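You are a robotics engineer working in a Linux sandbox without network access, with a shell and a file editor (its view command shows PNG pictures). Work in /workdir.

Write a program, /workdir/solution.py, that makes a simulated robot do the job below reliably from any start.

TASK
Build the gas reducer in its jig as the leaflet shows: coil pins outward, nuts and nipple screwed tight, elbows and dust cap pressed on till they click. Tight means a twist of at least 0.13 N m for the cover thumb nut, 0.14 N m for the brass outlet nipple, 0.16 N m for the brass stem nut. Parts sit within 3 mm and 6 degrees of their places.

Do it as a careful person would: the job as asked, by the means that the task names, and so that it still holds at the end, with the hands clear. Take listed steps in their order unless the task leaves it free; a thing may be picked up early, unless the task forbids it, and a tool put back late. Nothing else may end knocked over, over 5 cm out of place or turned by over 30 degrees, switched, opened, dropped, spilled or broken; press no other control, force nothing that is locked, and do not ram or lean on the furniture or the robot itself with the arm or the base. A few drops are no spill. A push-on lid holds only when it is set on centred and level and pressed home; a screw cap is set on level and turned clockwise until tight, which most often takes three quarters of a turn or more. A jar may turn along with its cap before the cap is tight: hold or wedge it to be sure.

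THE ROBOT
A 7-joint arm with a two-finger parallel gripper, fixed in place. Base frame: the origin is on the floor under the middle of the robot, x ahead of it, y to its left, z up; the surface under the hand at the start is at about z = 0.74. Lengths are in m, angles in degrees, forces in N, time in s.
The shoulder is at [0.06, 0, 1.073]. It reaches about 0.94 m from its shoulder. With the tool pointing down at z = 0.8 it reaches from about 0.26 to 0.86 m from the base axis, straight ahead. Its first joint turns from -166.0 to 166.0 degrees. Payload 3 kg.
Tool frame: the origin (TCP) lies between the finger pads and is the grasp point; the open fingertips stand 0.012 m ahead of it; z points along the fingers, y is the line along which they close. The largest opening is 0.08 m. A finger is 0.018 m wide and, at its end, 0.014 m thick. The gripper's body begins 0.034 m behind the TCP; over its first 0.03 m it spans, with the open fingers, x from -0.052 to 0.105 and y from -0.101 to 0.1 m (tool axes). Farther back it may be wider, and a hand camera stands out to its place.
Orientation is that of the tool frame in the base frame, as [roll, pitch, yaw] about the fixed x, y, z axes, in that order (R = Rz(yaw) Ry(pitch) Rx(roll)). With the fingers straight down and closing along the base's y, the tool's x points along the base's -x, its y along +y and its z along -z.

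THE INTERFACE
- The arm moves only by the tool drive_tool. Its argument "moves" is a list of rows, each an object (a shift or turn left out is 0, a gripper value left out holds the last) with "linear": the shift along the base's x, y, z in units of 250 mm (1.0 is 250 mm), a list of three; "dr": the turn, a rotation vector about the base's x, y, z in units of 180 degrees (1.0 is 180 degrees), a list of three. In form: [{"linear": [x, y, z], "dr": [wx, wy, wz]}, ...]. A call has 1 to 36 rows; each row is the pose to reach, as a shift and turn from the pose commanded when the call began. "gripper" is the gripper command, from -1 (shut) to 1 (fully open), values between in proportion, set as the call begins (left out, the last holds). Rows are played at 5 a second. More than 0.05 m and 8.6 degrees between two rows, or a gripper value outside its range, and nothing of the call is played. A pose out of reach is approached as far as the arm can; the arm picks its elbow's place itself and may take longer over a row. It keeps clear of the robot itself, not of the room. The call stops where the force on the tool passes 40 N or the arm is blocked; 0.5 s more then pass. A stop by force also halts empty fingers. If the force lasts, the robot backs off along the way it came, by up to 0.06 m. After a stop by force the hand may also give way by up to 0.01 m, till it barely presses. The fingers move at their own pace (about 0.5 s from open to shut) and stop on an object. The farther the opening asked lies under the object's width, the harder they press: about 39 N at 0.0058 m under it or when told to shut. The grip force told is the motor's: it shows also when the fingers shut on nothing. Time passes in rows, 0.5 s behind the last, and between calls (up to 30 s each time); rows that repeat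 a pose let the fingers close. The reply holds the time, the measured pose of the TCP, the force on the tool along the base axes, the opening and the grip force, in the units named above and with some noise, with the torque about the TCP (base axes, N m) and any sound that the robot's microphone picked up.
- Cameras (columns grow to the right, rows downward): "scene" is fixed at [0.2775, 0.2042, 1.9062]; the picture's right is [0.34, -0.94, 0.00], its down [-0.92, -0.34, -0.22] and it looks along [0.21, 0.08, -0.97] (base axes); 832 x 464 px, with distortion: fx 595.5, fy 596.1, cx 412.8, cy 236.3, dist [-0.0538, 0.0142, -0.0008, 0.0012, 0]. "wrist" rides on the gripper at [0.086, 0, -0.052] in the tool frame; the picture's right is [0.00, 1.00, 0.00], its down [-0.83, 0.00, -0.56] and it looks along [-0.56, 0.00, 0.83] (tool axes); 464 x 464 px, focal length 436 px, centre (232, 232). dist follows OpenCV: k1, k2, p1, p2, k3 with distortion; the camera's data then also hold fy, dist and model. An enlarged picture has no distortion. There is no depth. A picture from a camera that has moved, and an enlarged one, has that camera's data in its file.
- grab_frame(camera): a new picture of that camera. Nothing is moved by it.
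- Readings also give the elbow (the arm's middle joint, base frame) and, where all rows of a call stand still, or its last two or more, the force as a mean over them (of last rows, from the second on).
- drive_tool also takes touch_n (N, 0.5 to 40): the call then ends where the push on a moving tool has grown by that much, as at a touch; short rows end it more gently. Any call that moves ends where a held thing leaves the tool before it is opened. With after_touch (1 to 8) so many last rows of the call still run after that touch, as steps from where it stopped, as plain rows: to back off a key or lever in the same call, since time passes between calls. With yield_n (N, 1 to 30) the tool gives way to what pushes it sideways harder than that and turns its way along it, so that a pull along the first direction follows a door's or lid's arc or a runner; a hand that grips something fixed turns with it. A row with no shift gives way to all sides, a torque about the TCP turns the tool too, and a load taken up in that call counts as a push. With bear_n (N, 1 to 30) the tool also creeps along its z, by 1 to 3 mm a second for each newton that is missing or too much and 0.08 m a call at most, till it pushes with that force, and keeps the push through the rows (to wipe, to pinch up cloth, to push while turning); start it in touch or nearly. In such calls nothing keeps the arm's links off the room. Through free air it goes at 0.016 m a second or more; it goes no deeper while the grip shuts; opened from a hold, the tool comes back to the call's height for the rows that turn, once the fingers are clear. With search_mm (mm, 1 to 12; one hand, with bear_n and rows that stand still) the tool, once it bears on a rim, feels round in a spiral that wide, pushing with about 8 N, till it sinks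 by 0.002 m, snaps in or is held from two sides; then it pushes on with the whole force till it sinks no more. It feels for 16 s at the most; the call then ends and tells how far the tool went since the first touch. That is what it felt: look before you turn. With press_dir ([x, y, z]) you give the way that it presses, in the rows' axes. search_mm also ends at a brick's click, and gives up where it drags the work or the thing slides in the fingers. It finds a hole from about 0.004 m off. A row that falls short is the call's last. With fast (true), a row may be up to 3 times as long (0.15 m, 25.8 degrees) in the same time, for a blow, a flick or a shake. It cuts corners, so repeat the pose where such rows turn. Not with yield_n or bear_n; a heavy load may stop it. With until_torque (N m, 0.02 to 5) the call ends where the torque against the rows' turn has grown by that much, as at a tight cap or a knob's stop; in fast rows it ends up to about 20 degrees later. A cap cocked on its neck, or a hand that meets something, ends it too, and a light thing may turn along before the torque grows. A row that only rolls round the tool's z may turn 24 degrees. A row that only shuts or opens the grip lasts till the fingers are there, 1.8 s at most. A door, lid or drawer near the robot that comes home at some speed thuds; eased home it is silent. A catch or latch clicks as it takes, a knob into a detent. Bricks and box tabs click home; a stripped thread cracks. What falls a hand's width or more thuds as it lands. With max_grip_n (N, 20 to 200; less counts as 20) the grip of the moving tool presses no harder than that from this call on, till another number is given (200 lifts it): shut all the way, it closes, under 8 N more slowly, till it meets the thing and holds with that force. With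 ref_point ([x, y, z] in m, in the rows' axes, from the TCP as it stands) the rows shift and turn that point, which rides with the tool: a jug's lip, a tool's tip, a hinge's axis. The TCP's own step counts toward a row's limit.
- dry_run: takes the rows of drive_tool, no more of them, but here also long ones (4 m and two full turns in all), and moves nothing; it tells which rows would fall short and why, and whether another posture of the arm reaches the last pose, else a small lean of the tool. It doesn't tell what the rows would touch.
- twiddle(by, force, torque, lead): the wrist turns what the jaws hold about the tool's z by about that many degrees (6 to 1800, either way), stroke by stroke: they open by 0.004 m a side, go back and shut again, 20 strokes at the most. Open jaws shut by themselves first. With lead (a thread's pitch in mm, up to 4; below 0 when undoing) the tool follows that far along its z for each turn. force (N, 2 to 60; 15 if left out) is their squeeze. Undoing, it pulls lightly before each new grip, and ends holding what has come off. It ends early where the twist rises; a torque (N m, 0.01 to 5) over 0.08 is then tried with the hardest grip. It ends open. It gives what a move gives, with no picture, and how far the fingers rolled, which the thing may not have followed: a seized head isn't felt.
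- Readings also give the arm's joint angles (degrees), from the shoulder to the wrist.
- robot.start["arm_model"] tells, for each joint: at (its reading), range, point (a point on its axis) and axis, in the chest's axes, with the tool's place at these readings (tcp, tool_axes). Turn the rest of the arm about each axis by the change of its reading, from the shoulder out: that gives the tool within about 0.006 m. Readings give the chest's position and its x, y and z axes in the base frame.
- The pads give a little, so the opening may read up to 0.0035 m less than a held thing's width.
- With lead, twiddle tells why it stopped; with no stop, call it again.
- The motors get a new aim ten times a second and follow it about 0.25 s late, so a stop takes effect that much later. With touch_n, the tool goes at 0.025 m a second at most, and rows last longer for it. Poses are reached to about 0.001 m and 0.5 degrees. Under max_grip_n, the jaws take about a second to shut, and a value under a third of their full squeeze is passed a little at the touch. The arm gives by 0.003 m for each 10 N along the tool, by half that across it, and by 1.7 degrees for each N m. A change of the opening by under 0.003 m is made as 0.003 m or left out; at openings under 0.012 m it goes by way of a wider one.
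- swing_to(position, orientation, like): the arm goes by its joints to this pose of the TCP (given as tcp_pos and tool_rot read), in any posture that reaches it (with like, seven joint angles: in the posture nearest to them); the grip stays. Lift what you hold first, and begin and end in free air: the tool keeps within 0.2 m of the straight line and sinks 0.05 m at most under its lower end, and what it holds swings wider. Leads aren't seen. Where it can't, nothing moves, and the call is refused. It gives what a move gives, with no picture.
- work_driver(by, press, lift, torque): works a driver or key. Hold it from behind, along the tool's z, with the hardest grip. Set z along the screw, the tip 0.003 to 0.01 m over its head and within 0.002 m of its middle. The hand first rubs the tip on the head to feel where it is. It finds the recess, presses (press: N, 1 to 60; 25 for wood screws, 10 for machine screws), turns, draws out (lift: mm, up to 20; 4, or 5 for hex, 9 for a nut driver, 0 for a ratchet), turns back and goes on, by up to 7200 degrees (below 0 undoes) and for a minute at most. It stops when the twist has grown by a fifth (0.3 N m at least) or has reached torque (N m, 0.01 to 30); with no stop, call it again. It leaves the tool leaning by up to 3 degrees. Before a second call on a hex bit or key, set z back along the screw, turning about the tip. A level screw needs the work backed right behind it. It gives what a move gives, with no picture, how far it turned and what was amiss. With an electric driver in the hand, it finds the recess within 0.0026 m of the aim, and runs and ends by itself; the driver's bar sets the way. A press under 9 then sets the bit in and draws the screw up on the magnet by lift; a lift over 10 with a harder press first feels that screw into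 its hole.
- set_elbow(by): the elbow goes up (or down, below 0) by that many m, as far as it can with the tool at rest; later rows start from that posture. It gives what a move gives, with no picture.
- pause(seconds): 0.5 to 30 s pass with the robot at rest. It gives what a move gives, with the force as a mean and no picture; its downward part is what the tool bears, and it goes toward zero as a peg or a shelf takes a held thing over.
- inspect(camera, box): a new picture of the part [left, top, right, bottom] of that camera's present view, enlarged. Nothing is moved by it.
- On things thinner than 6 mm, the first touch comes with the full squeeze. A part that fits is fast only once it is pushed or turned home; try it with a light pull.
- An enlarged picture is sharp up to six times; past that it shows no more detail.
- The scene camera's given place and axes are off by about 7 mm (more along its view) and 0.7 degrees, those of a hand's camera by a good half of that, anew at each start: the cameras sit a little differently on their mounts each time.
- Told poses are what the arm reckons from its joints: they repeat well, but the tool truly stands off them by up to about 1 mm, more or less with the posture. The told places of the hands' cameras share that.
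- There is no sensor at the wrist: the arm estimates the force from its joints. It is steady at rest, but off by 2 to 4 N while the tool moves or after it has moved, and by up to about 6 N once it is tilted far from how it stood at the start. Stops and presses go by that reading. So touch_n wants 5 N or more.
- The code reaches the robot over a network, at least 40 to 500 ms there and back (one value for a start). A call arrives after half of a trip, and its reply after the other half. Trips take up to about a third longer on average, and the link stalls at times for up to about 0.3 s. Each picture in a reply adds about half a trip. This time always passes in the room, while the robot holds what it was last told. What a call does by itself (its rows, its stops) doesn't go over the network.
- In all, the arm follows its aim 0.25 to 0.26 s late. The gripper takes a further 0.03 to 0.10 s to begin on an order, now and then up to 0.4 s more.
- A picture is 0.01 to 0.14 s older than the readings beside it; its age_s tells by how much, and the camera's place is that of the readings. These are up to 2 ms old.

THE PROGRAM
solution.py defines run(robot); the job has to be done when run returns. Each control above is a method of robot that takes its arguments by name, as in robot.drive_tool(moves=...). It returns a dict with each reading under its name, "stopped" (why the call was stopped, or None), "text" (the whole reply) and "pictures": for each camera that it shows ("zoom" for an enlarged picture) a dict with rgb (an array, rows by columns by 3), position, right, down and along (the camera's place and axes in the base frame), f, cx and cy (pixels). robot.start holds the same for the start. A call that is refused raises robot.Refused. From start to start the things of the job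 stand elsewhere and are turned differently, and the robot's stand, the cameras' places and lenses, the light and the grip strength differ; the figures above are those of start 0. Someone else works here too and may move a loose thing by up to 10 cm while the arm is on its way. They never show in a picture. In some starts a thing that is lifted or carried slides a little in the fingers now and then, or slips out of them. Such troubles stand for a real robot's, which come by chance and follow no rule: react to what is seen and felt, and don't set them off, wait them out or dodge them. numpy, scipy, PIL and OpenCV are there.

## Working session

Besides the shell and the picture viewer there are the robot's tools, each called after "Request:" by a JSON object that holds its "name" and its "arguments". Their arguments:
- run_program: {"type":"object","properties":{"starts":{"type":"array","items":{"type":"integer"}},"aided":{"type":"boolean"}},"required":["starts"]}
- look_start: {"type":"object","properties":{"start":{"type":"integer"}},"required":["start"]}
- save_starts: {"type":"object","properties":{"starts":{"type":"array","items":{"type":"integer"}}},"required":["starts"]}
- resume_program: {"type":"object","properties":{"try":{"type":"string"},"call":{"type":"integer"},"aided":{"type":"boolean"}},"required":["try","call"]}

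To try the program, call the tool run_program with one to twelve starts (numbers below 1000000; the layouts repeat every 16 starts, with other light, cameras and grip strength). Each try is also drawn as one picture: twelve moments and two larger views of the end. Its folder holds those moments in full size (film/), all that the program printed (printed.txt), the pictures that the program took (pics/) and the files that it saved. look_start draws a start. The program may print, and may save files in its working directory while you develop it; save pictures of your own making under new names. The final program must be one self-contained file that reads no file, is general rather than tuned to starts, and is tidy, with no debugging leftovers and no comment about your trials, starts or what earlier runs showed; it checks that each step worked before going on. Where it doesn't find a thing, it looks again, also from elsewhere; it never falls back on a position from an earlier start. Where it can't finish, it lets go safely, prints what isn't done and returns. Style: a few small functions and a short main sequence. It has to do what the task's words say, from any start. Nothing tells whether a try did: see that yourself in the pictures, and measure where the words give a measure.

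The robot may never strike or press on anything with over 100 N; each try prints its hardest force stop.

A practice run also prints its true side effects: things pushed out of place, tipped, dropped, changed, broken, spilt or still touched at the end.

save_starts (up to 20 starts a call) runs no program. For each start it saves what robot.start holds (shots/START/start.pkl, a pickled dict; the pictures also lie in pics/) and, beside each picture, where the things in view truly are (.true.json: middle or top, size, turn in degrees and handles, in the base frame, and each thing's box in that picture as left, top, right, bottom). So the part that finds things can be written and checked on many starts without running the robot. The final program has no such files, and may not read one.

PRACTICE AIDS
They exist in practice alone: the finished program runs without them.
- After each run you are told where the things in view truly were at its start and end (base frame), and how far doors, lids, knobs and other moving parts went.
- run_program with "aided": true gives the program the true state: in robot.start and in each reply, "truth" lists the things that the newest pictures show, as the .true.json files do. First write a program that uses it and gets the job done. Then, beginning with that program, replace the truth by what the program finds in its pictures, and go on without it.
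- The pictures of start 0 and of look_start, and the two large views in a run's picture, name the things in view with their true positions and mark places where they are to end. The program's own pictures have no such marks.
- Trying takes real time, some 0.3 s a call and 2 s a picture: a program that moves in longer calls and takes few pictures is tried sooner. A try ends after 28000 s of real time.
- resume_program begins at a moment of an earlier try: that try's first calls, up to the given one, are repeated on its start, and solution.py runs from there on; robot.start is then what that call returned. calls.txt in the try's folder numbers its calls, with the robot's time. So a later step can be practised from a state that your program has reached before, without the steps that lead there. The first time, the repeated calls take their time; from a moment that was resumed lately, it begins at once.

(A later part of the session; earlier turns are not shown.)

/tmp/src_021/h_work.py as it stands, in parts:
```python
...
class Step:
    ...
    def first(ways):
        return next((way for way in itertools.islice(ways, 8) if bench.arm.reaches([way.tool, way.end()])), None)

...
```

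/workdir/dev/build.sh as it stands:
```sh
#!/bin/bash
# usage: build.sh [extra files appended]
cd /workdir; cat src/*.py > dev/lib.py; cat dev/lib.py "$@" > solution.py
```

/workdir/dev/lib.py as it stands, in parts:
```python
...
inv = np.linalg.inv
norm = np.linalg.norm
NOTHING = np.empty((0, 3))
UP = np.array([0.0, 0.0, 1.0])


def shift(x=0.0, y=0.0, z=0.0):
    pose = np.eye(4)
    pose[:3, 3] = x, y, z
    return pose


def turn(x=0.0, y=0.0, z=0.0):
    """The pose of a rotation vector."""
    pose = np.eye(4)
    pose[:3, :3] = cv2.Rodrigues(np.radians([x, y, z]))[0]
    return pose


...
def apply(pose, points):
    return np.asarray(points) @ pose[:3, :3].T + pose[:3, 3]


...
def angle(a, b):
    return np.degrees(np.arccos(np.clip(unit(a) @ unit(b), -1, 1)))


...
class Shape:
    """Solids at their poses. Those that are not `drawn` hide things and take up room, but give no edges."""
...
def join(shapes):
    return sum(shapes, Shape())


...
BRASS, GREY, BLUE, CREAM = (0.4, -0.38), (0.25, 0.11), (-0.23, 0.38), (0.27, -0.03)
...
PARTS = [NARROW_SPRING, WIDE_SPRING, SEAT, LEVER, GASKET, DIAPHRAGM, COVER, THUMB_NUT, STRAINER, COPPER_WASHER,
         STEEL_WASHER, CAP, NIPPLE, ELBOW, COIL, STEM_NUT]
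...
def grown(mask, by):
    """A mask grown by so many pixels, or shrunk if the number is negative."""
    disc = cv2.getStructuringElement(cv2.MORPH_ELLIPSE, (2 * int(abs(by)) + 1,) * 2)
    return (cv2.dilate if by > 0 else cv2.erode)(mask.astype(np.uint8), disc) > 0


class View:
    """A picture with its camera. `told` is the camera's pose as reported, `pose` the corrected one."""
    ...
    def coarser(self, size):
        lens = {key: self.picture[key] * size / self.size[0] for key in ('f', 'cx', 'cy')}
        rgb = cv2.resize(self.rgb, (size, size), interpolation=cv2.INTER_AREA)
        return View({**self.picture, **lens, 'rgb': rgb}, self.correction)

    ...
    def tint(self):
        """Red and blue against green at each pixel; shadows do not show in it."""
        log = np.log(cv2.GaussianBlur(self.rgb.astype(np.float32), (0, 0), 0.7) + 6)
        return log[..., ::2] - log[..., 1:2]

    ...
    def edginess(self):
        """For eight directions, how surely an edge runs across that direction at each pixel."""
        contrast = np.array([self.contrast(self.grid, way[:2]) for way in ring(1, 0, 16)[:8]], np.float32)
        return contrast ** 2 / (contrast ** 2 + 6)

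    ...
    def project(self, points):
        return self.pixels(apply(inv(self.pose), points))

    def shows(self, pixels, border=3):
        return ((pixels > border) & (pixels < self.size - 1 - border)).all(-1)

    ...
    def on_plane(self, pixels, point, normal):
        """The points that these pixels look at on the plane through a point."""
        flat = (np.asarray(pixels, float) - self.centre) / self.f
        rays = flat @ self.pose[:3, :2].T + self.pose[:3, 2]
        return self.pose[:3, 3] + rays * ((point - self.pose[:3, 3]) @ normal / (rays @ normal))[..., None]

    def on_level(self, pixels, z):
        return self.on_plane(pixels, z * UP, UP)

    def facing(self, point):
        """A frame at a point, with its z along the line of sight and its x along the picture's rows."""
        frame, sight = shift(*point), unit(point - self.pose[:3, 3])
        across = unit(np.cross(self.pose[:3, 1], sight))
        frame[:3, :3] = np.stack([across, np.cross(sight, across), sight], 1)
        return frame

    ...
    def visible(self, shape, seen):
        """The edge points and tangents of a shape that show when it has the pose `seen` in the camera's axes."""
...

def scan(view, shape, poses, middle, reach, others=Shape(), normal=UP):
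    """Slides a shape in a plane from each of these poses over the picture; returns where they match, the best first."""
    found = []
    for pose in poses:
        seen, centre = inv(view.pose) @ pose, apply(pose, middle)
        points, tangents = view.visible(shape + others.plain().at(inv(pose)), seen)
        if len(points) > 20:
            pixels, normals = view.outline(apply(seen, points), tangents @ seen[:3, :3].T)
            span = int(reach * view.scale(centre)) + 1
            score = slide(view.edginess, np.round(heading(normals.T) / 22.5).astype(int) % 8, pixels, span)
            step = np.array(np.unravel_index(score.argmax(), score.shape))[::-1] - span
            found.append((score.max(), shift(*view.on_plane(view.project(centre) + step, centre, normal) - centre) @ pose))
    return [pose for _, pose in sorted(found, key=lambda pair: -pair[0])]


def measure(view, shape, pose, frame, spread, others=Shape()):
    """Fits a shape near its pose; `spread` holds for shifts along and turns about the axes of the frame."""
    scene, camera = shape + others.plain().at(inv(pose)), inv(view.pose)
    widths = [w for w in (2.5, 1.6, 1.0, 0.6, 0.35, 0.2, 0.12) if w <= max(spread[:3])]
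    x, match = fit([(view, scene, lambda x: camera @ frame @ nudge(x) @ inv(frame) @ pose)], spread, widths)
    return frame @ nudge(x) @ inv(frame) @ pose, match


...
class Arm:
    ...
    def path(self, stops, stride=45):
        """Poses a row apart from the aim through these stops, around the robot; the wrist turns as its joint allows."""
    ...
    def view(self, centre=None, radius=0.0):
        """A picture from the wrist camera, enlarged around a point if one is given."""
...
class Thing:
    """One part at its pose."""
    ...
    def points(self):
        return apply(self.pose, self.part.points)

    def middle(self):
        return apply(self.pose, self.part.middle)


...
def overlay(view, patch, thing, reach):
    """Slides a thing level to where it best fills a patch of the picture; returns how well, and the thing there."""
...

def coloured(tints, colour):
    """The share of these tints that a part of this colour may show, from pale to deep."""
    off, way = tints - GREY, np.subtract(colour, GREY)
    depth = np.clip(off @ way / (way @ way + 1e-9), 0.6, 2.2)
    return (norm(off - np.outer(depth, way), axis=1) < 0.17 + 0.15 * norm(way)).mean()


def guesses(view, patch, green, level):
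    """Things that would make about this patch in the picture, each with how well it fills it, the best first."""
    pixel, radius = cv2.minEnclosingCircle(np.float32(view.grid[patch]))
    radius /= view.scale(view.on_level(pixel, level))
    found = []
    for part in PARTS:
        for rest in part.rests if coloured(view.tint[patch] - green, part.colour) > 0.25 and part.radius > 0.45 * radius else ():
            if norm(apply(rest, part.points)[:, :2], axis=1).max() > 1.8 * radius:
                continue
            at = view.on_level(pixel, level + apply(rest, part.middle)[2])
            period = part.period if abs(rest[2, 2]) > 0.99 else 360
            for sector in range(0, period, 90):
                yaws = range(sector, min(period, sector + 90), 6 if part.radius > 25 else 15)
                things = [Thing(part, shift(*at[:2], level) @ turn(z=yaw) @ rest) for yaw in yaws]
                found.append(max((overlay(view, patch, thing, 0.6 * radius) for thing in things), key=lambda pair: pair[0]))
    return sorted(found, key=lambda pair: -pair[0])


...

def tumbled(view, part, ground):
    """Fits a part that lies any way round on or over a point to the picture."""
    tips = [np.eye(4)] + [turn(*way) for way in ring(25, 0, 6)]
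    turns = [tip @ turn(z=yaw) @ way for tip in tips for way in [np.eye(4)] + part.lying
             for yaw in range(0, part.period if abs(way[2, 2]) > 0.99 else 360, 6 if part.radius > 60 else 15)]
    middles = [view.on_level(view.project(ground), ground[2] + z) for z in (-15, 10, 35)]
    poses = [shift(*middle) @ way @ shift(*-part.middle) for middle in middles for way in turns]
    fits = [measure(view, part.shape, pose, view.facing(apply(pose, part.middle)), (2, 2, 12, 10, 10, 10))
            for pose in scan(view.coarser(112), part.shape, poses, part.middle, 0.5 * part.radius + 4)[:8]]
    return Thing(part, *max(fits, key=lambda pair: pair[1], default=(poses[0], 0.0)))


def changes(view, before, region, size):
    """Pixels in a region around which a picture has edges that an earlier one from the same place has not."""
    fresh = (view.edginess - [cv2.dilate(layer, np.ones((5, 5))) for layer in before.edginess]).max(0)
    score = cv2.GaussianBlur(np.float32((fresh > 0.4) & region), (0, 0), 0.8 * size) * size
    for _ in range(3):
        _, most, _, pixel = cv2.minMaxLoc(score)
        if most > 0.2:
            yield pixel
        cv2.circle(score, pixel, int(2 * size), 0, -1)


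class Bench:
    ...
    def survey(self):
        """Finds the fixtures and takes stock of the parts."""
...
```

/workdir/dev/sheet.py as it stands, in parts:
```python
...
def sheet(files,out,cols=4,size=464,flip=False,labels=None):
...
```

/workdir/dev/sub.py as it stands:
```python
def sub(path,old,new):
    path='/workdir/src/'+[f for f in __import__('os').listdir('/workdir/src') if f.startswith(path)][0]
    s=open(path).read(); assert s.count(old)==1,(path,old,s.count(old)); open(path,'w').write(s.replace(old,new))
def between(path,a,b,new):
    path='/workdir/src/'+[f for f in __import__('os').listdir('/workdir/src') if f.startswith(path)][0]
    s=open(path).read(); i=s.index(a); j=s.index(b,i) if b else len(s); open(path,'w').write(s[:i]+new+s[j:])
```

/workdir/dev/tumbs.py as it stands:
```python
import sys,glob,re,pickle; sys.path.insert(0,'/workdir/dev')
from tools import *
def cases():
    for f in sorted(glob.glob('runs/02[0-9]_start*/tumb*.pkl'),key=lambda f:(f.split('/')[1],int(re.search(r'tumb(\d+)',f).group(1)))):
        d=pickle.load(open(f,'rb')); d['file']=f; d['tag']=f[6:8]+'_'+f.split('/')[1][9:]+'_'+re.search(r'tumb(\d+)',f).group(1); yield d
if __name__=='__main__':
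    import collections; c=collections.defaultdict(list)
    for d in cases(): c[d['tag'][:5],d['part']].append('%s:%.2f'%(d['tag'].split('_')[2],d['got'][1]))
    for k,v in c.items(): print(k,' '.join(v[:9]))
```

View /tmp/s.png

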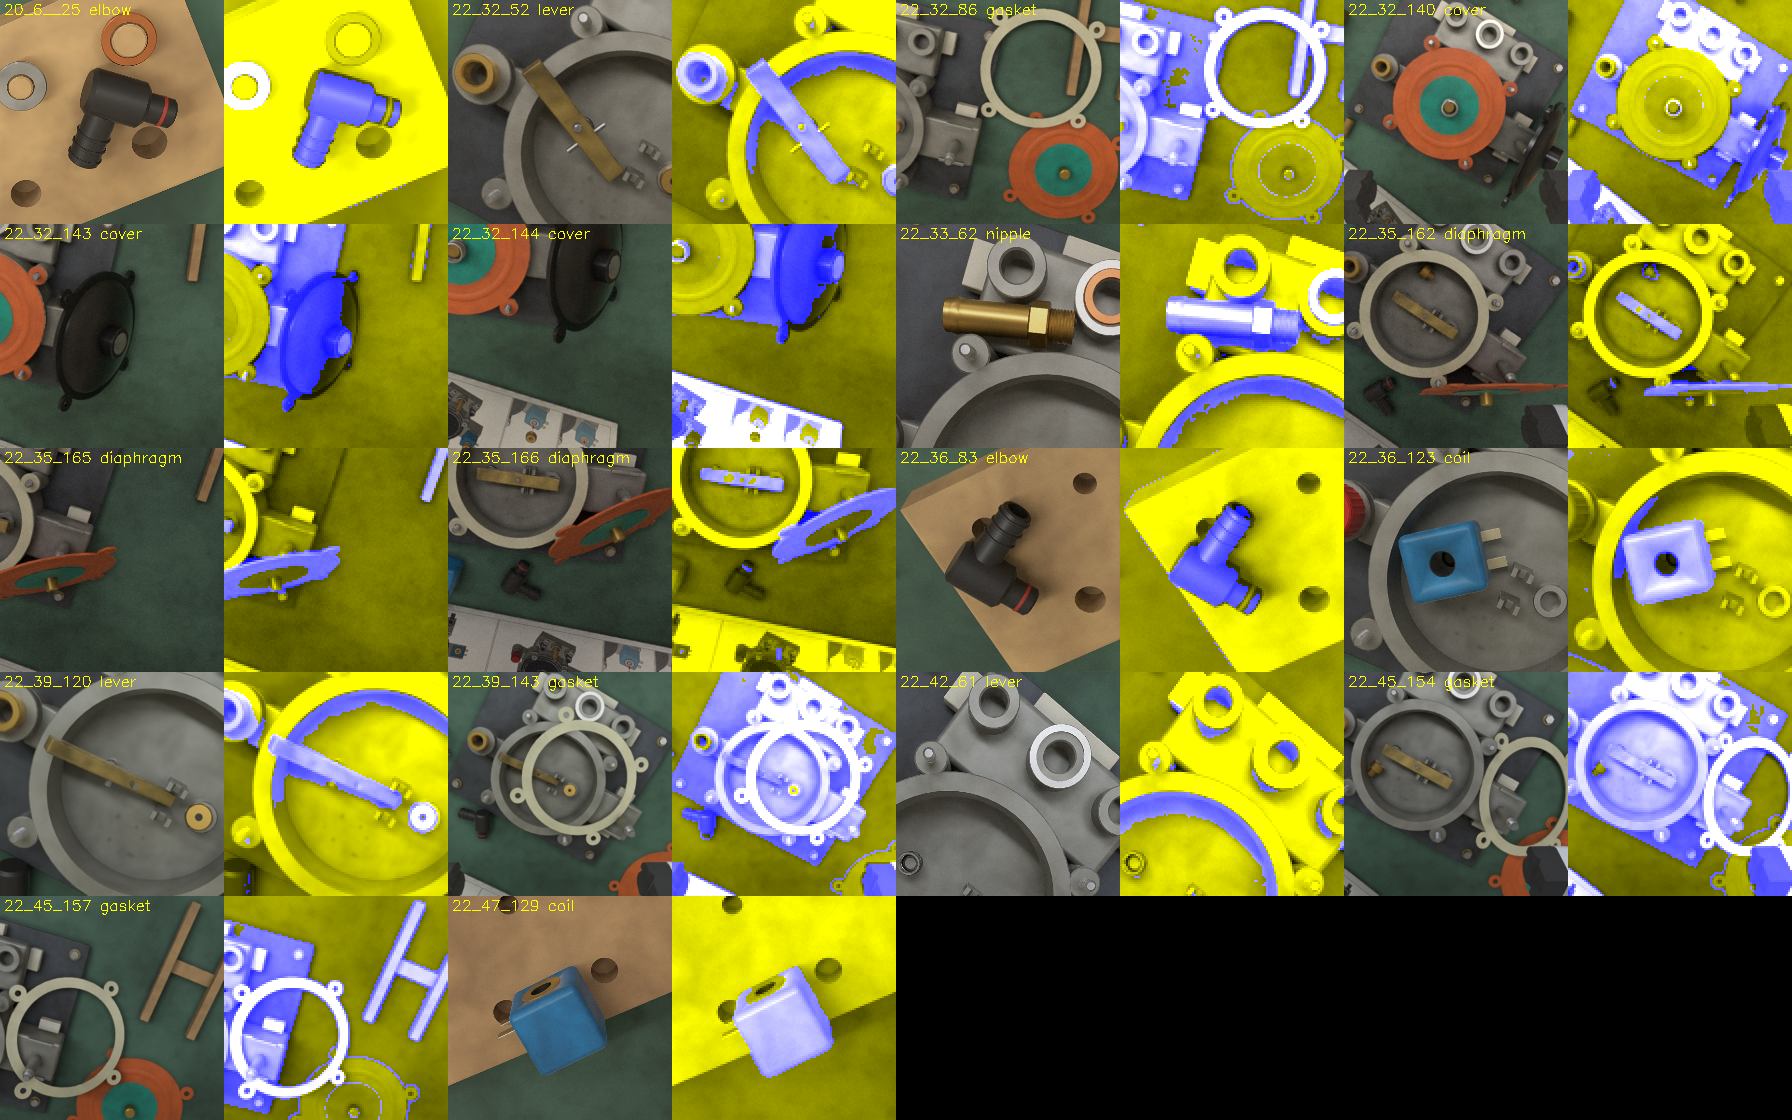

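```bash
cd /workdir && cat dev/sub.py && cat > /tmp/e1.py <<'E'
import sys; sys.path.insert(0,'/workdir/dev')
from sub import *
between('g','def coloured(','def guesses(','''def coloured(tints, colour):
    """Which of these tints a part of this colour may show, from pale to deep."""
    off, way = tints - GREY, np.subtract(colour, GREY)
    depth = np.clip(off @ way / (way @ way + 1e-9), 0.6, 2.2)
    return norm(off - depth[..., None] * way, axis=-1) < 0.17 + 0.15 * norm(way)


''')
sub('g',"""        for rest in part.rests if coloured(view.tint[patch] - green, part.colour) > 0.25 and part.radius > 0.45 * radius else ():
""","""        possible = coloured(view.tint[patch] - green, part.colour).mean() > 0.25 and part.radius > 0.45 * radius
        for rest in part.rests if possible else ():
""")
between('g','def tumbled(','def changes(','''def tinted(view, thing, green):
    """The share of a thing that falls on pixels of its own colour."""
    pixels = view.project(thing.points())
    columns, rows = np.round(pixels[view.shows(pixels)]).astype(int).T
    return coloured(view.tint[rows, columns] - green, thing.part.colour).sum() / len(pixels)


def tumbled(view, part, ground, green):
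    """Fits a part that lies any way round on or over a point to the picture: tries many poses and varies the best."""
    def varied(pose, by):
        spin = turn(z=DICE.choice([0, 0, 180, DICE.uniform(0, 360)]))
        pose = pose @ shift(*part.middle) @ turn(*DICE.normal(0, by, 3)) @ spin @ shift(*-part.middle)
        return shift(*DICE.normal(0, by) * view.facing(ground)[:3, 2]) @ pose

    small, count = view.coarser(112), 500 if part.period == 1 else 1600
    small.edginess *= grown(coloured(small.tint - green, part.colour), 1)
    ways = [np.eye(4)] + part.lying
    turns = [turn(*DICE.normal(0, DICE.choice([10, 30, 60]), 2)) @ turn(z=yaw) @ ways[DICE.integers(len(ways))]
             for yaw in DICE.uniform(0, 360, count)]
    poses = [shift(*view.on_level(view.project(ground), ground[2] + DICE.uniform(-15, 25 + part.radius / 2))) @ way @ shift(*-part.middle)
             for way in turns if way[2, 2] > min(rest[2, 2] for rest in ways) - 0.5 or way[2, 2] > 0]
    poses = scan(small, part.shape, poses, part.middle, 0.7 * part.radius + 4)[:16]
    for by in (8, 5, 3):
        rivals = [[pose] + [varied(pose, by) for _ in range(15)] for pose in poses]
        poses = [pose for some in rivals for pose in scan(small, part.shape, some, part.middle, 5)[:1]]
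    things = [Thing(part, *measure(view, part.shape, pose, view.facing(apply(pose, part.middle)), (2, 2, 12, 10, 10, 10)))
              for pose in scan(small, part.shape, poses, part.middle, 1)[:8]]
    for thing in things:
        thing.match *= min(1, 1.4 * tinted(view, thing, green))
    return max(things, key=lambda thing: thing.match, default=Thing(part, np.eye(4), 0.0))


''')
sub('a',"UP = np.array([0.0, 0.0, 1.0])\n","UP = np.array([0.0, 0.0, 1.0])\nDICE = np.random.default_rng(0)\n")
E
python3 /tmp/e1.py && bash dev/build.sh >/dev/null; cat > dev/tumbtest.py <<'E'
import sys,time; sys.path.insert(0,'/workdir/dev')
from tumbs import *
import lib
from multiprocessing import Pool
def one_(d):
    S=pickle.load(open('/'.join(d['file'].split('/')[:2])+'/survey.pkl','rb'))['state']
    v=View(d['pic'],d['corr']); part=next(p for p in PARTS if p.name==d['part']); t0=time.process_time()
    t=tumbled(v,part,d['ground'],S['green']); im=overlay(v,part.shape,inv(v.pose)@t.pose)
    return im,'%s %.2f (%.2f) t%.0f z%.0f %.0fs'%(d['tag'][3:],t.match,d['got'][1],angle(t.pose[:3,2],UP),t.middle()[2],time.process_time()-t0)
if __name__=='__main__':
    want=sys.argv[1].split()
    L=[d for d in cases() if d['file'].split('/')[1][9:]+'_'+d['tag'].split('_')[2] in want]
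    with Pool(2) as p: R=p.map(one_,L,1)
    sheet([r[0] for r in R],'/tmp/s.png',6,300,labels=[r[1] for r in R])
E
export OMP_NUM_THREADS=1 OPENBLAS_NUM_THREADS=1; time python3 dev/tumbtest.py "6_25 36_83 32_140 32_143 32_144 32_52 39_120 35_162 35_165 35_166 45_154 45_157 32_86 36_123 47_129 33_62 42_61 39_143 11_26 35_37 35_223 39_32 40_46 47_43"
```

```text
def sub(path,old,new):
    path='/workdir/src/'+[f for f in __import__('os').listdir('/workdir/src') if f.startswith(path)][0]
    s=open(path).read(); assert s.count(old)==1,(path,old,s.count(old)); open(path,'w').write(s.replace(old,new))
def between(path,a,b,new):
    path='/workdir/src/'+[f for f in __import__('os').listdir('/workdir/src') if f.startswith(path)][0]
    s=open(path).read(); i=s.index(a); j=s.index(b,i) if b else len(s); open(path,'w').write(s[:i]+new+s[j:])
real	3m4.813s
user	6m5.196s
sys	0m0.468s
```

View /tmp/s.png

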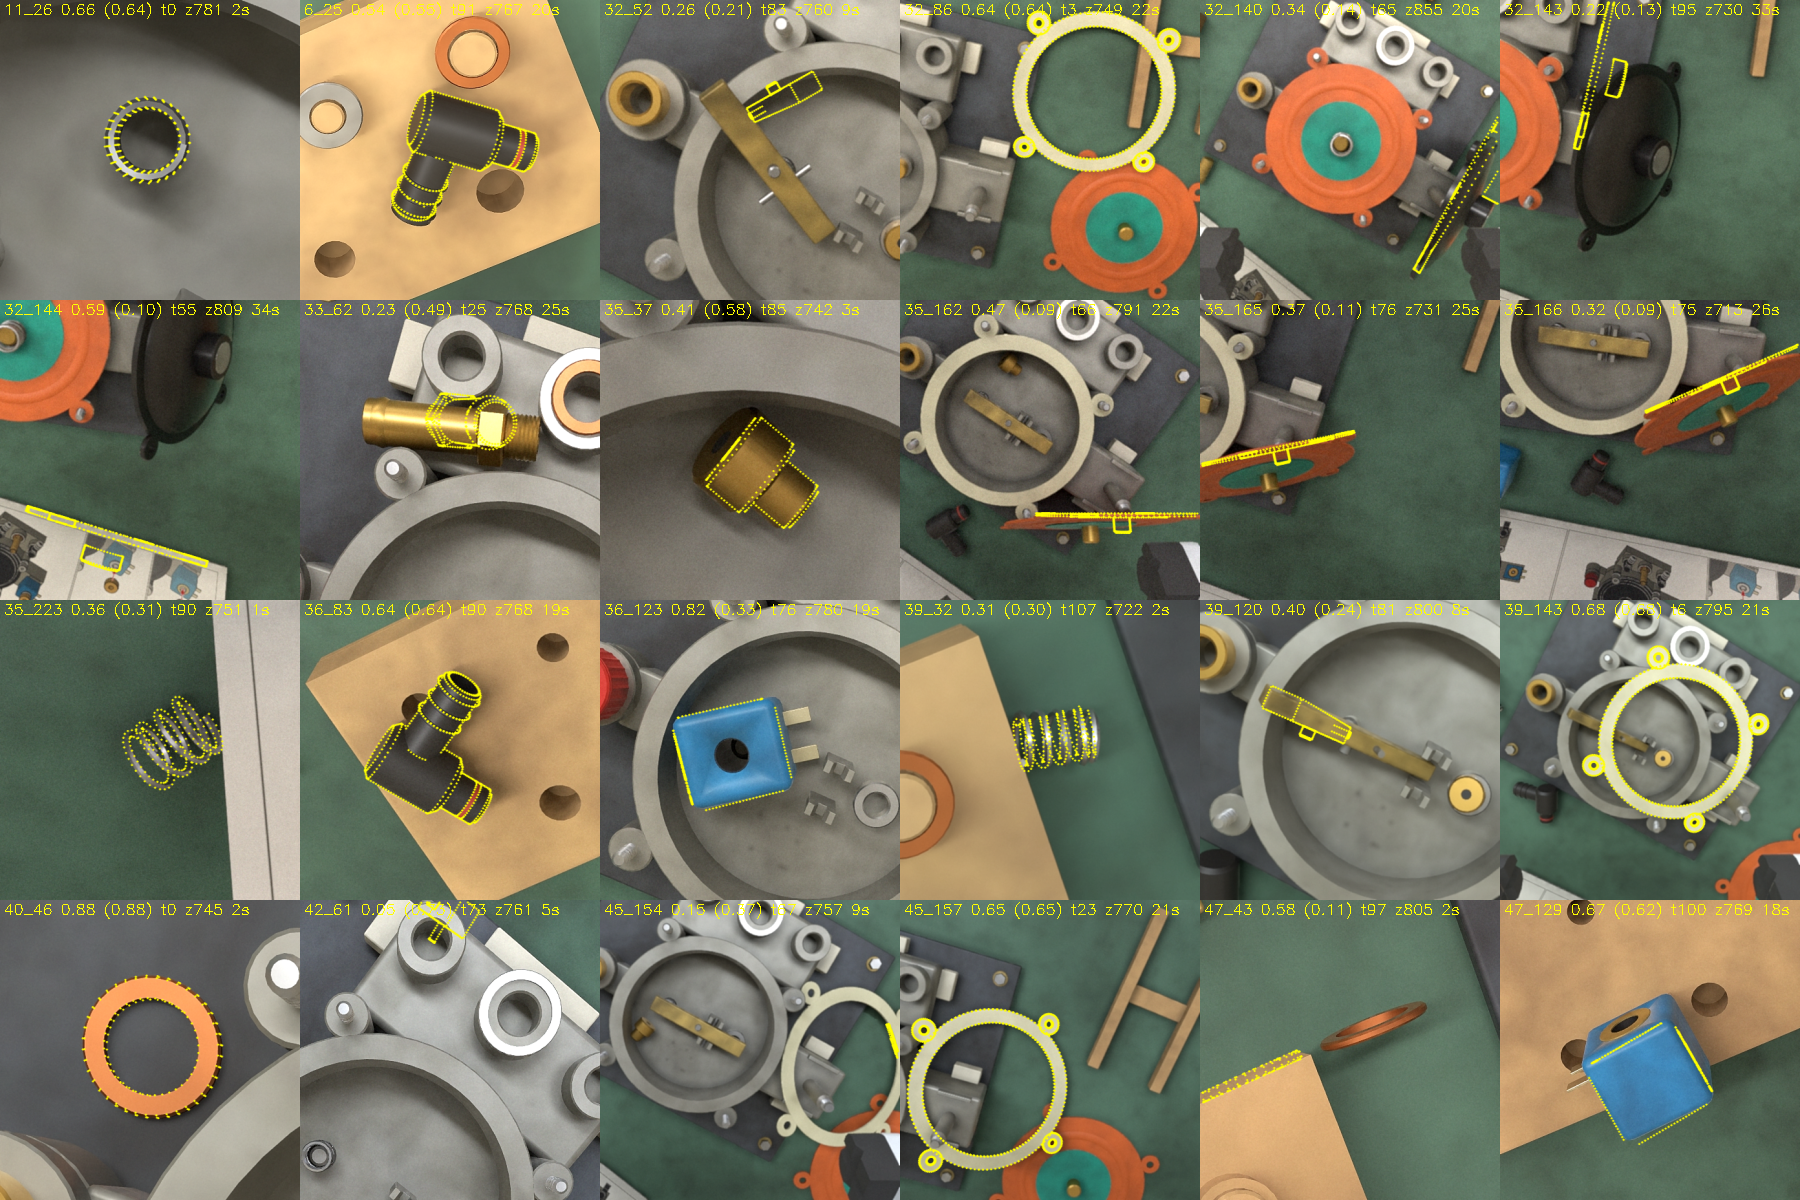

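```bash
cd /workdir && cat > /tmp/e2.py <<'E'
import sys; sys.path.insert(0,'/workdir/dev')
from sub import *
sub('d',"""def scan(view, shape, poses, middle, reach, others=Shape(), normal=UP):
    \"\"\"Slides a shape in a plane from each of these poses over the picture; returns where they match, the best first.\"\"\"
""","""def explained(pixels, match):
    \"\"\"What a match is worth among poses that look quite different: the more outline it accounts for, the more.\"\"\"
    return (match - 0.15) * len(np.unique(np.round(pixels / 2) @ (1, 1000)))


def scan(view, shape, poses, middle, reach, others=Shape(), normal=UP, worth=lambda pixels, match: match):
    \"\"\"Slides a shape in a plane from each of these poses over the picture; returns where they match, the best first.\"\"\"
""")
sub('d',"""            found.append((score.max(), shift(*view.on_plane(view.project(centre) + step, centre, normal) - centre) @ pose))
""","""            moved = view.on_plane(view.project(centre) + step, centre, normal) - centre
            found.append((worth(pixels, score.max()), shift(*moved) @ pose))
""")
between('g',"    poses = scan(small, part.shape, poses, part.middle, 0.7 * part.radius + 4)[:16]",'def changes(','''    poses = best(poses, 0.7 * part.radius + 4)[:16]
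    for by in (8, 5, 3):
        poses = [kept for pose in poses for kept in best([pose] + [varied(pose, by) for _ in range(15)], 5)[:1]]
    things = [Thing(part, *measure(view, part.shape, pose, view.facing(apply(pose, part.middle)), (2, 2, 12, 10, 10, 10)))
              for pose in best(poses, 1)[:8]]
    for thing in things:
        thing.match *= min(1, 1.4 * tinted(view, thing, green))
    return max(things, key=worth, default=Thing(part, np.eye(4), 0.0))


''')
sub('g',"""    small, count = view.coarser(112),""","""    def best(poses, reach):
        return scan(small, part.shape, poses, part.middle, reach, worth=explained)

    def worth(thing):
        points, _ = small.visible(part.shape, inv(small.pose) @ thing.pose)
        return explained(small.project(apply(thing.pose, points)), thing.match)

    small, count = view.coarser(112),""")
E
python3 /tmp/e2.py && bash dev/build.sh >/dev/null; export OMP_NUM_THREADS=1 OPENBLAS_NUM_THREADS=1; time python3 dev/tumbtest.py "6_25 36_83 32_140 32_143 32_144 32_52 39_120 35_162 35_165 35_166 45_154 45_157 32_86 36_123 47_129 33_62 42_61 39_143 11_26 35_37 35_223 39_32 40_46 47_43"
```

```text
real	3m12.695s
user	6m13.419s
sys	0m0.475s
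```

View /tmp/s.png

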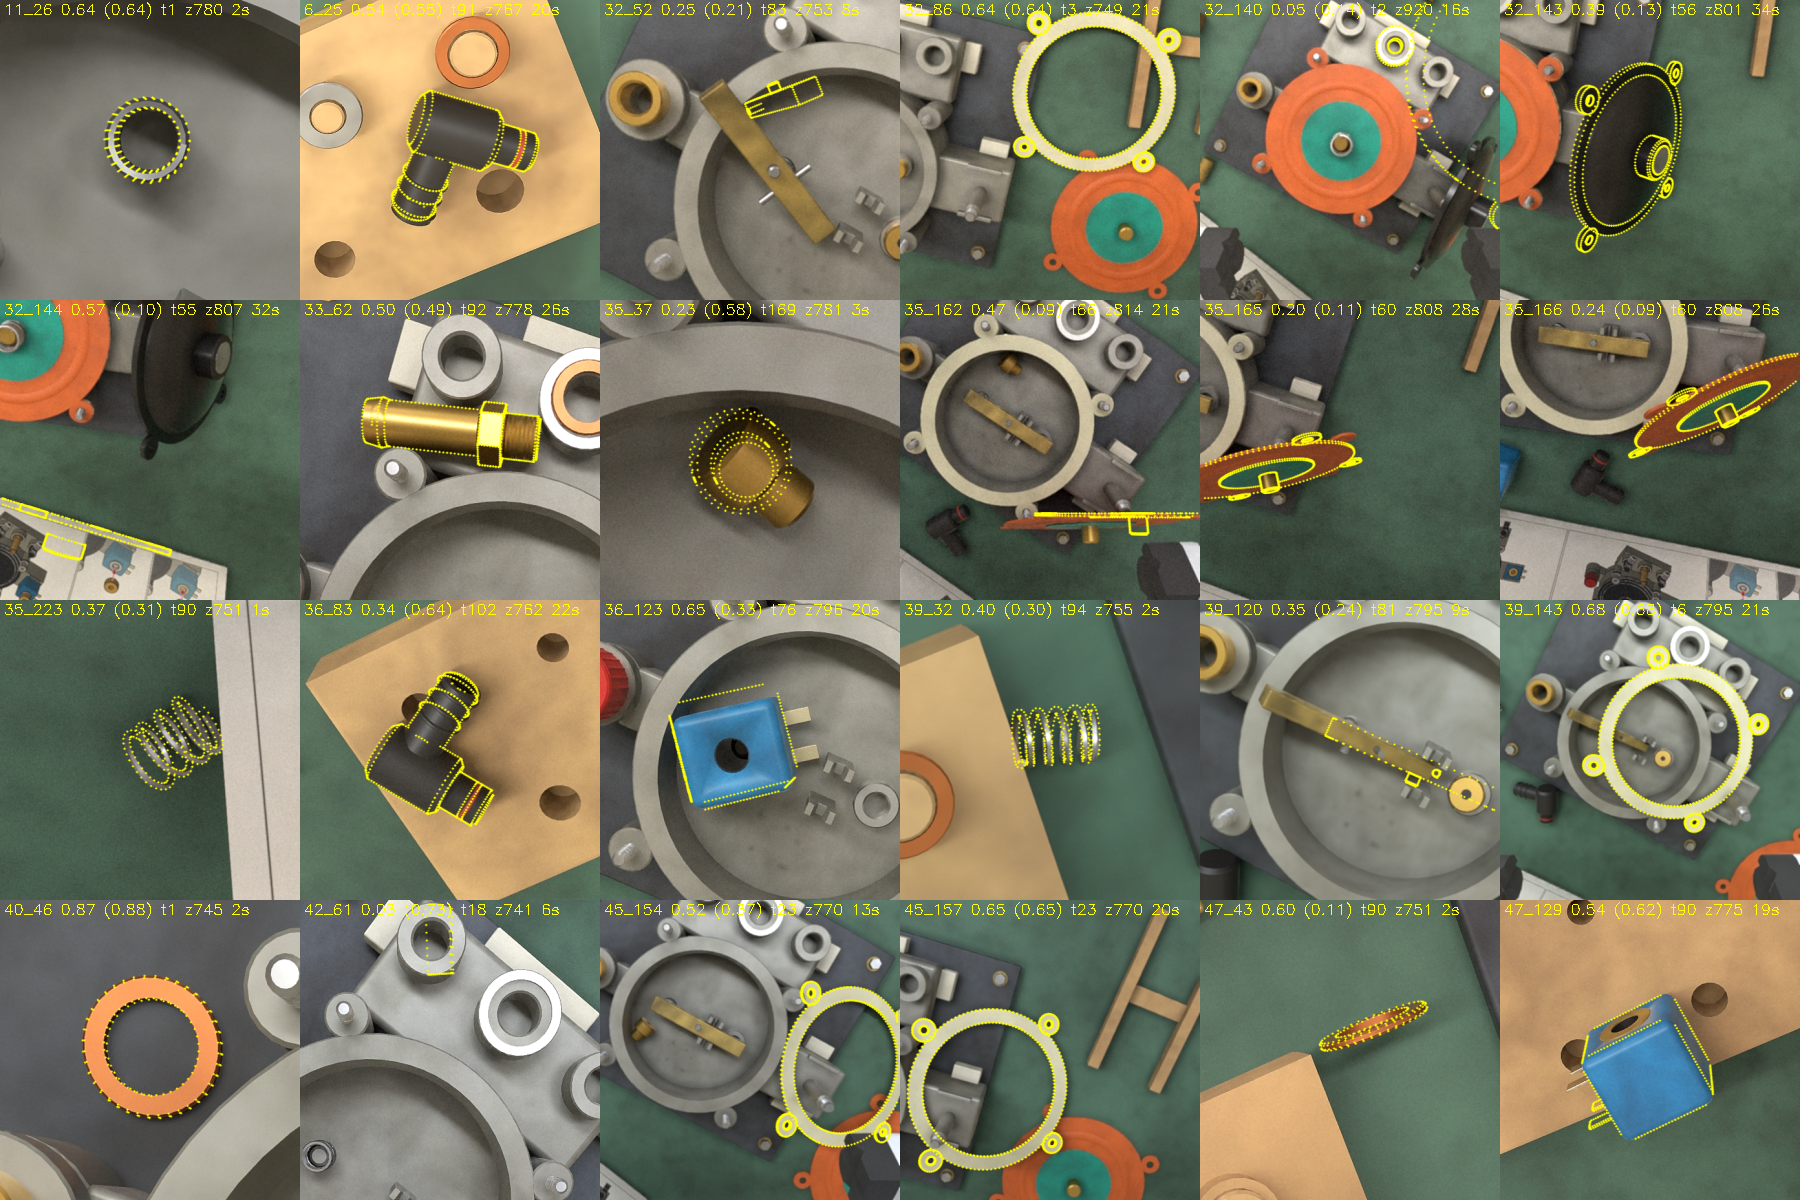

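```bash
cd /workdir && cat > /tmp/e3.py <<'E'
import sys; sys.path.insert(0,'/workdir/dev')
from sub import *
sub('d',"(match - 0.15) * len(np.unique(np.round(pixels / 2) @ (1, 1000)))","(match - 0.15) * len(np.unique(np.round(pixels / 2) @ (1, 1000))) ** 0.5")
sub('g',"""    small.edginess *= grown(coloured(small.tint - green, part.colour), 1)
""","""    own = coloured(small.tint - green, part.colour)
    stencil = View({**small.picture, 'rgb': np.dstack([100 + 10 * own] * 3)})
    small.edginess = (small.edginess * grown(own, 1) + stencil.edginess) / 2
""")
E
python3 /tmp/e3.py && bash dev/build.sh >/dev/null; export OMP_NUM_THREADS=1 OPENBLAS_NUM_THREADS=1; time python3 dev/tumbtest.py "6_25 36_83 32_143 32_144 32_52 39_120 35_165 35_166 45_154 36_123 47_129 33_62 11_26 35_37 35_223 39_32 47_43 45_37 30_123 30_150 47_26 47_79 47_81 42_39"
```

```text
real	2m23.408s
user	4m25.752s
sys	0m0.451s
```

View /tmp/s.png

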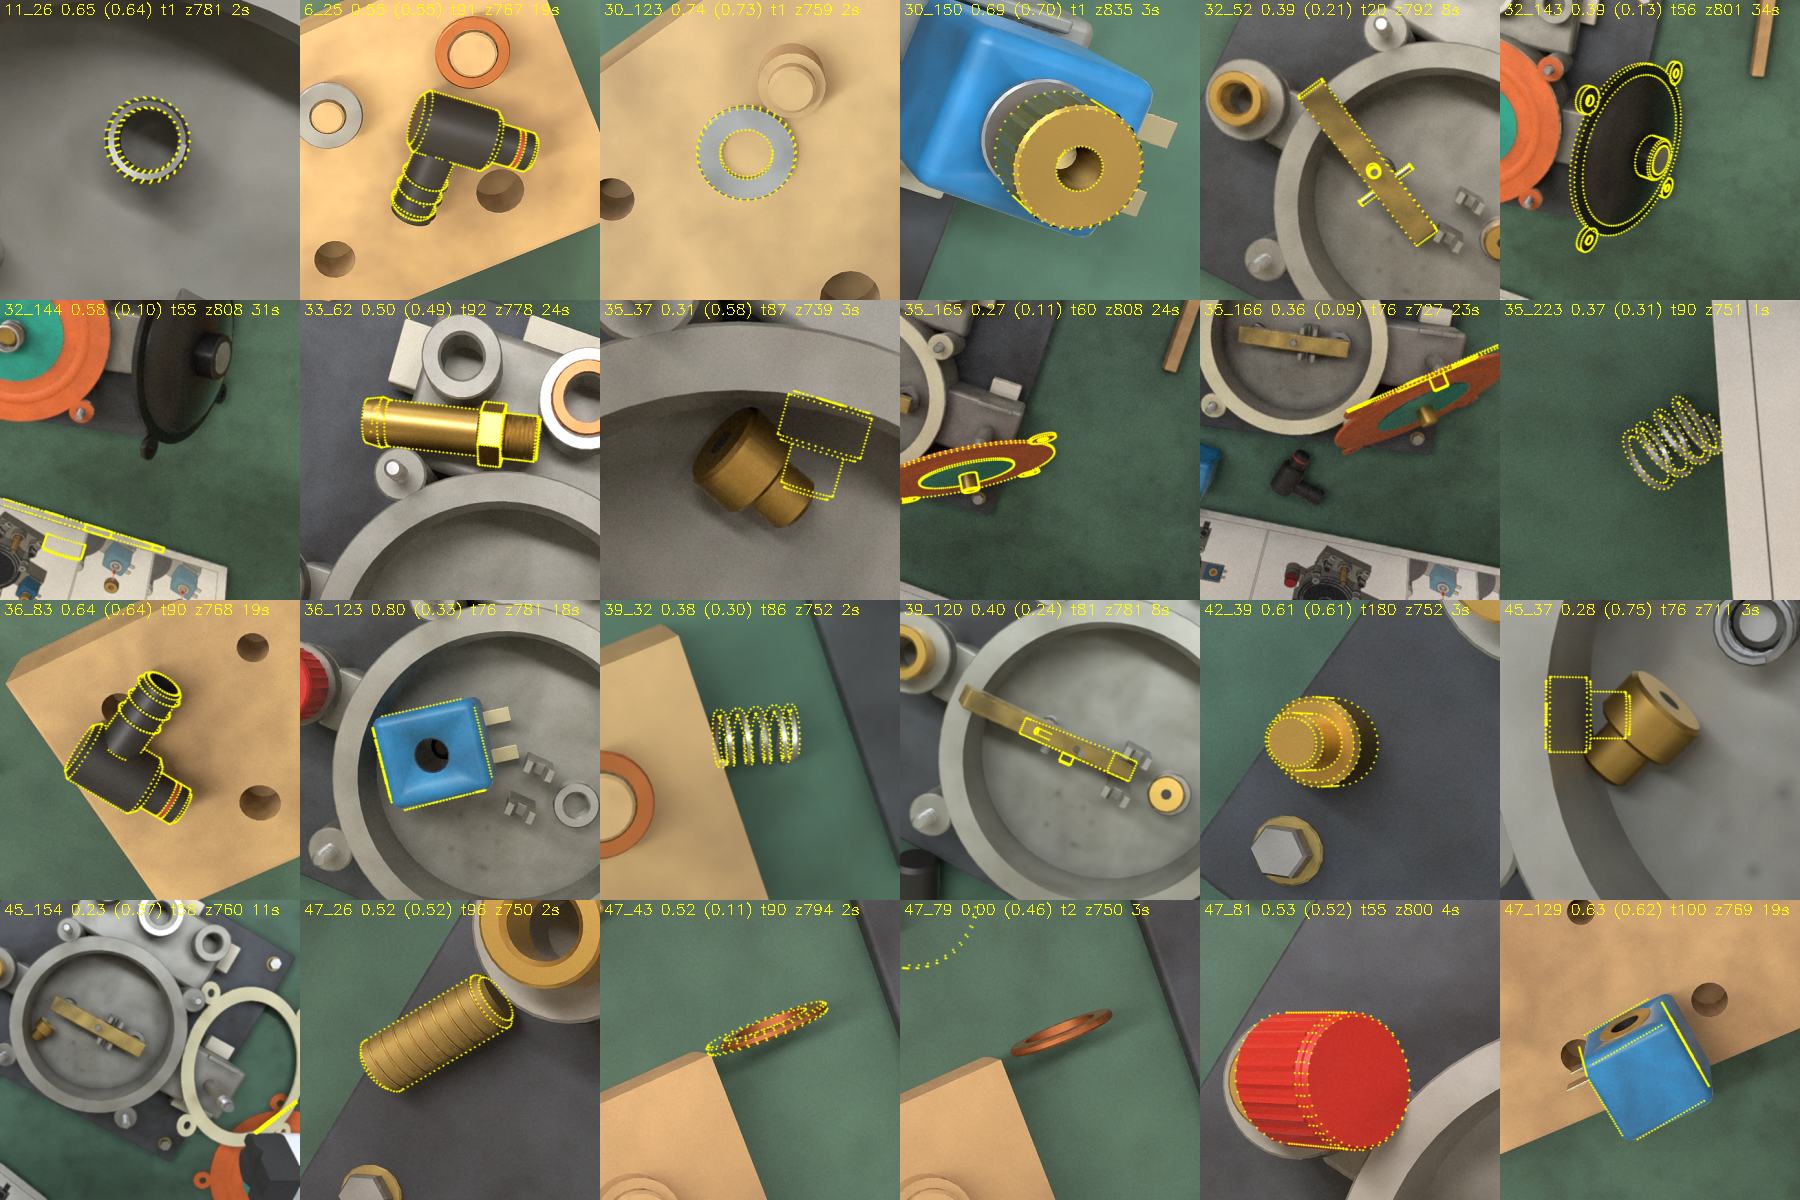

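```bash
cd /workdir && cat > /tmp/d2.py <<'E'
import sys; sys.path.insert(0,'/workdir/dev')
from tumbs import *
want='6_25 36_83 32_143 32_52 39_120 35_166 45_154 36_123 33_62 35_37 35_223 47_43 45_37 30_150 47_26 47_81 42_39 32_86 39_143 40_46'.split()
ims=[];labs=[]
def col(tints,colour):
    off, way = tints - GREY, np.subtract(colour, GREY)
    depth = off @ way / (way @ way + 1e-9)
    return coloured(tints,colour)*(np.clip(depth,0,1.5)/1.5 if norm(way) else 1)
for d in cases():
    tag=d['file'].split('/')[1][9:]+'_'+d['tag'].split('_')[2]
    if tag in want:
        S=pickle.load(open('/'.join(d['file'].split('/')[:2])+'/survey.pkl','rb'))['state']
        v=View(d['pic'],d['corr']).coarser(112); part=next(p for p in PARTS if p.name==d['part'])
        m=col(v.tint-S['green'],part.colour)
        im=cv2.resize(d['pic']['rgb'][...,::-1],(150,150)); mm=cv2.resize(np.uint8(m*255),(150,150),interpolation=0)
        e=cv2.resize(np.uint8(v.edginess.max(0)*255),(150,150))
        ims.append(np.hstack([im,cv2.applyColorMap(mm,cv2.COLORMAP_JET),np.dstack([e]*3)])); labs.append(tag+' '+d['part'])
        cv2.putText(ims[-1],labs[-1],(3,14),0,.5,(0,255,255),1)
while len(ims)%4: ims.append(0*ims[0])
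cv2.imwrite('/tmp/s.png',np.vstack([np.hstack(ims[i:i+4]) for i in range(0,len(ims),4)]))
E
python3 /tmp/d2.py
```

```text
(no output)
```

View /tmp/s.png

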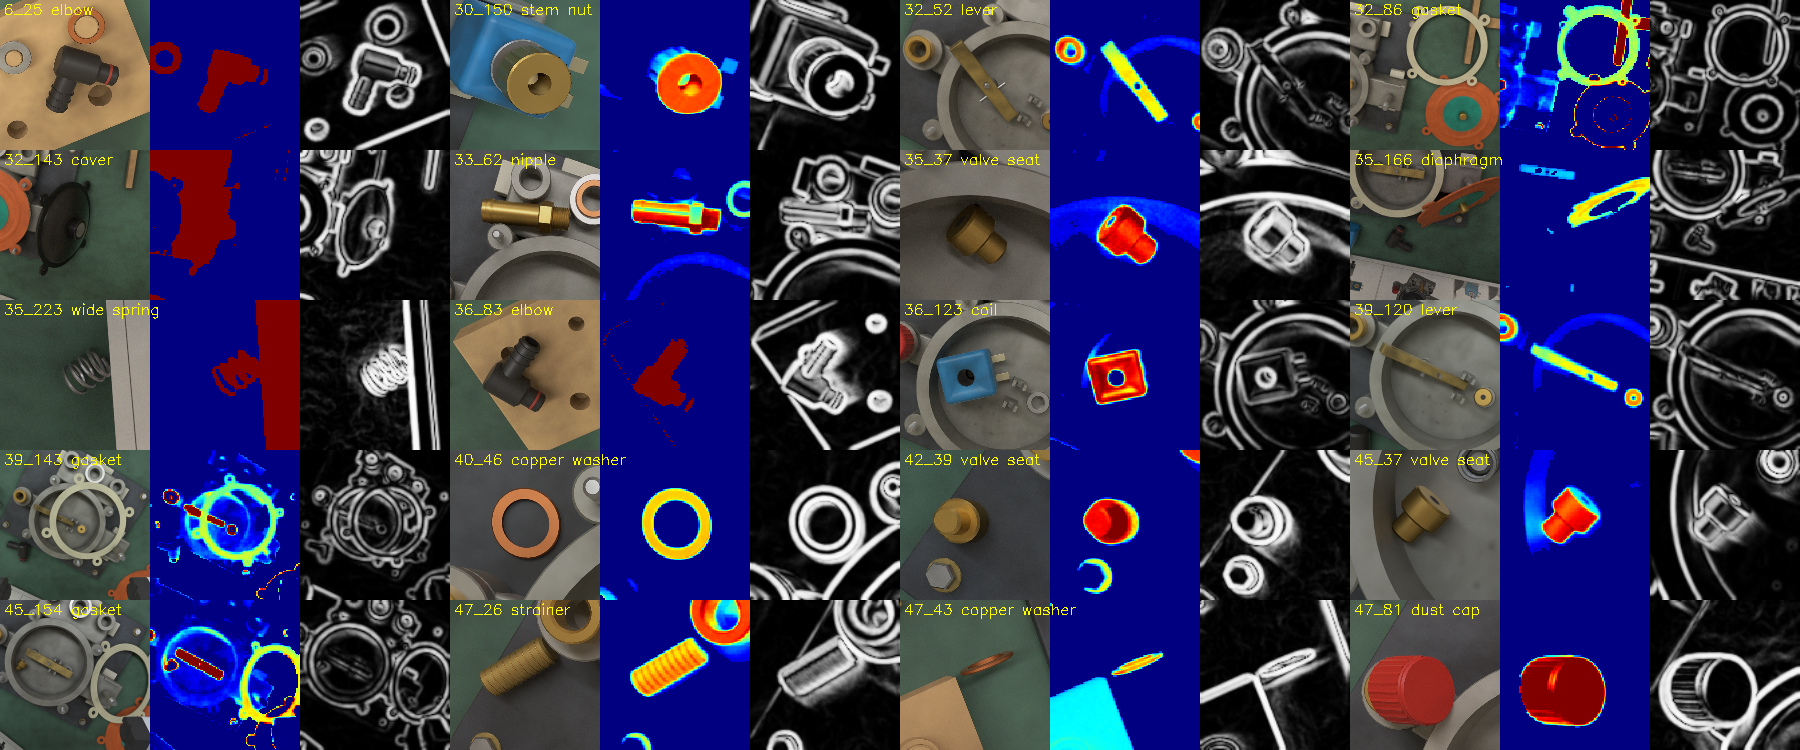

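```bash
cd /workdir && cat > /tmp/e4.py <<'E'
import sys; sys.path.insert(0,'/workdir/dev')
from sub import *
between('g','def coloured(','def guesses(','''def coloured(tints, colour, least=-9.0):
    """Which of these tints a part of this colour may show; they must have at least so much of its depth."""
    off, way = tints - GREY, np.subtract(colour, GREY)
    depth = np.clip(off @ way / (way @ way + 1e-9), 0.6, 2.2)
    return (norm(off - depth[..., None] * way, axis=-1) < 0.17 + 0.15 * norm(way)) & (off @ way >= least * way @ way)


''')
sub('g',"own = coloured(small.tint - green, part.colour)","own = coloured(small.tint - green, part.colour, 0.6)")
sub('g',"coloured(view.tint[rows, columns] - green, thing.part.colour).sum()","coloured(view.tint[rows, columns] - green, thing.part.colour, 0.5).sum()")
E
python3 /tmp/e4.py && bash dev/build.sh >/dev/null; export OMP_NUM_THREADS=1 OPENBLAS_NUM_THREADS=1; time python3 dev/tumbtest.py "6_25 36_83 32_143 32_144 32_52 39_120 35_165 35_166 45_154 36_123 47_129 33_62 11_26 35_37 35_223 39_32 47_43 45_37 30_123 30_150 47_26 45_44 47_81 42_39"
```

```text
real	2m16.195s
user	4m16.103s
sys	0m0.422s
```

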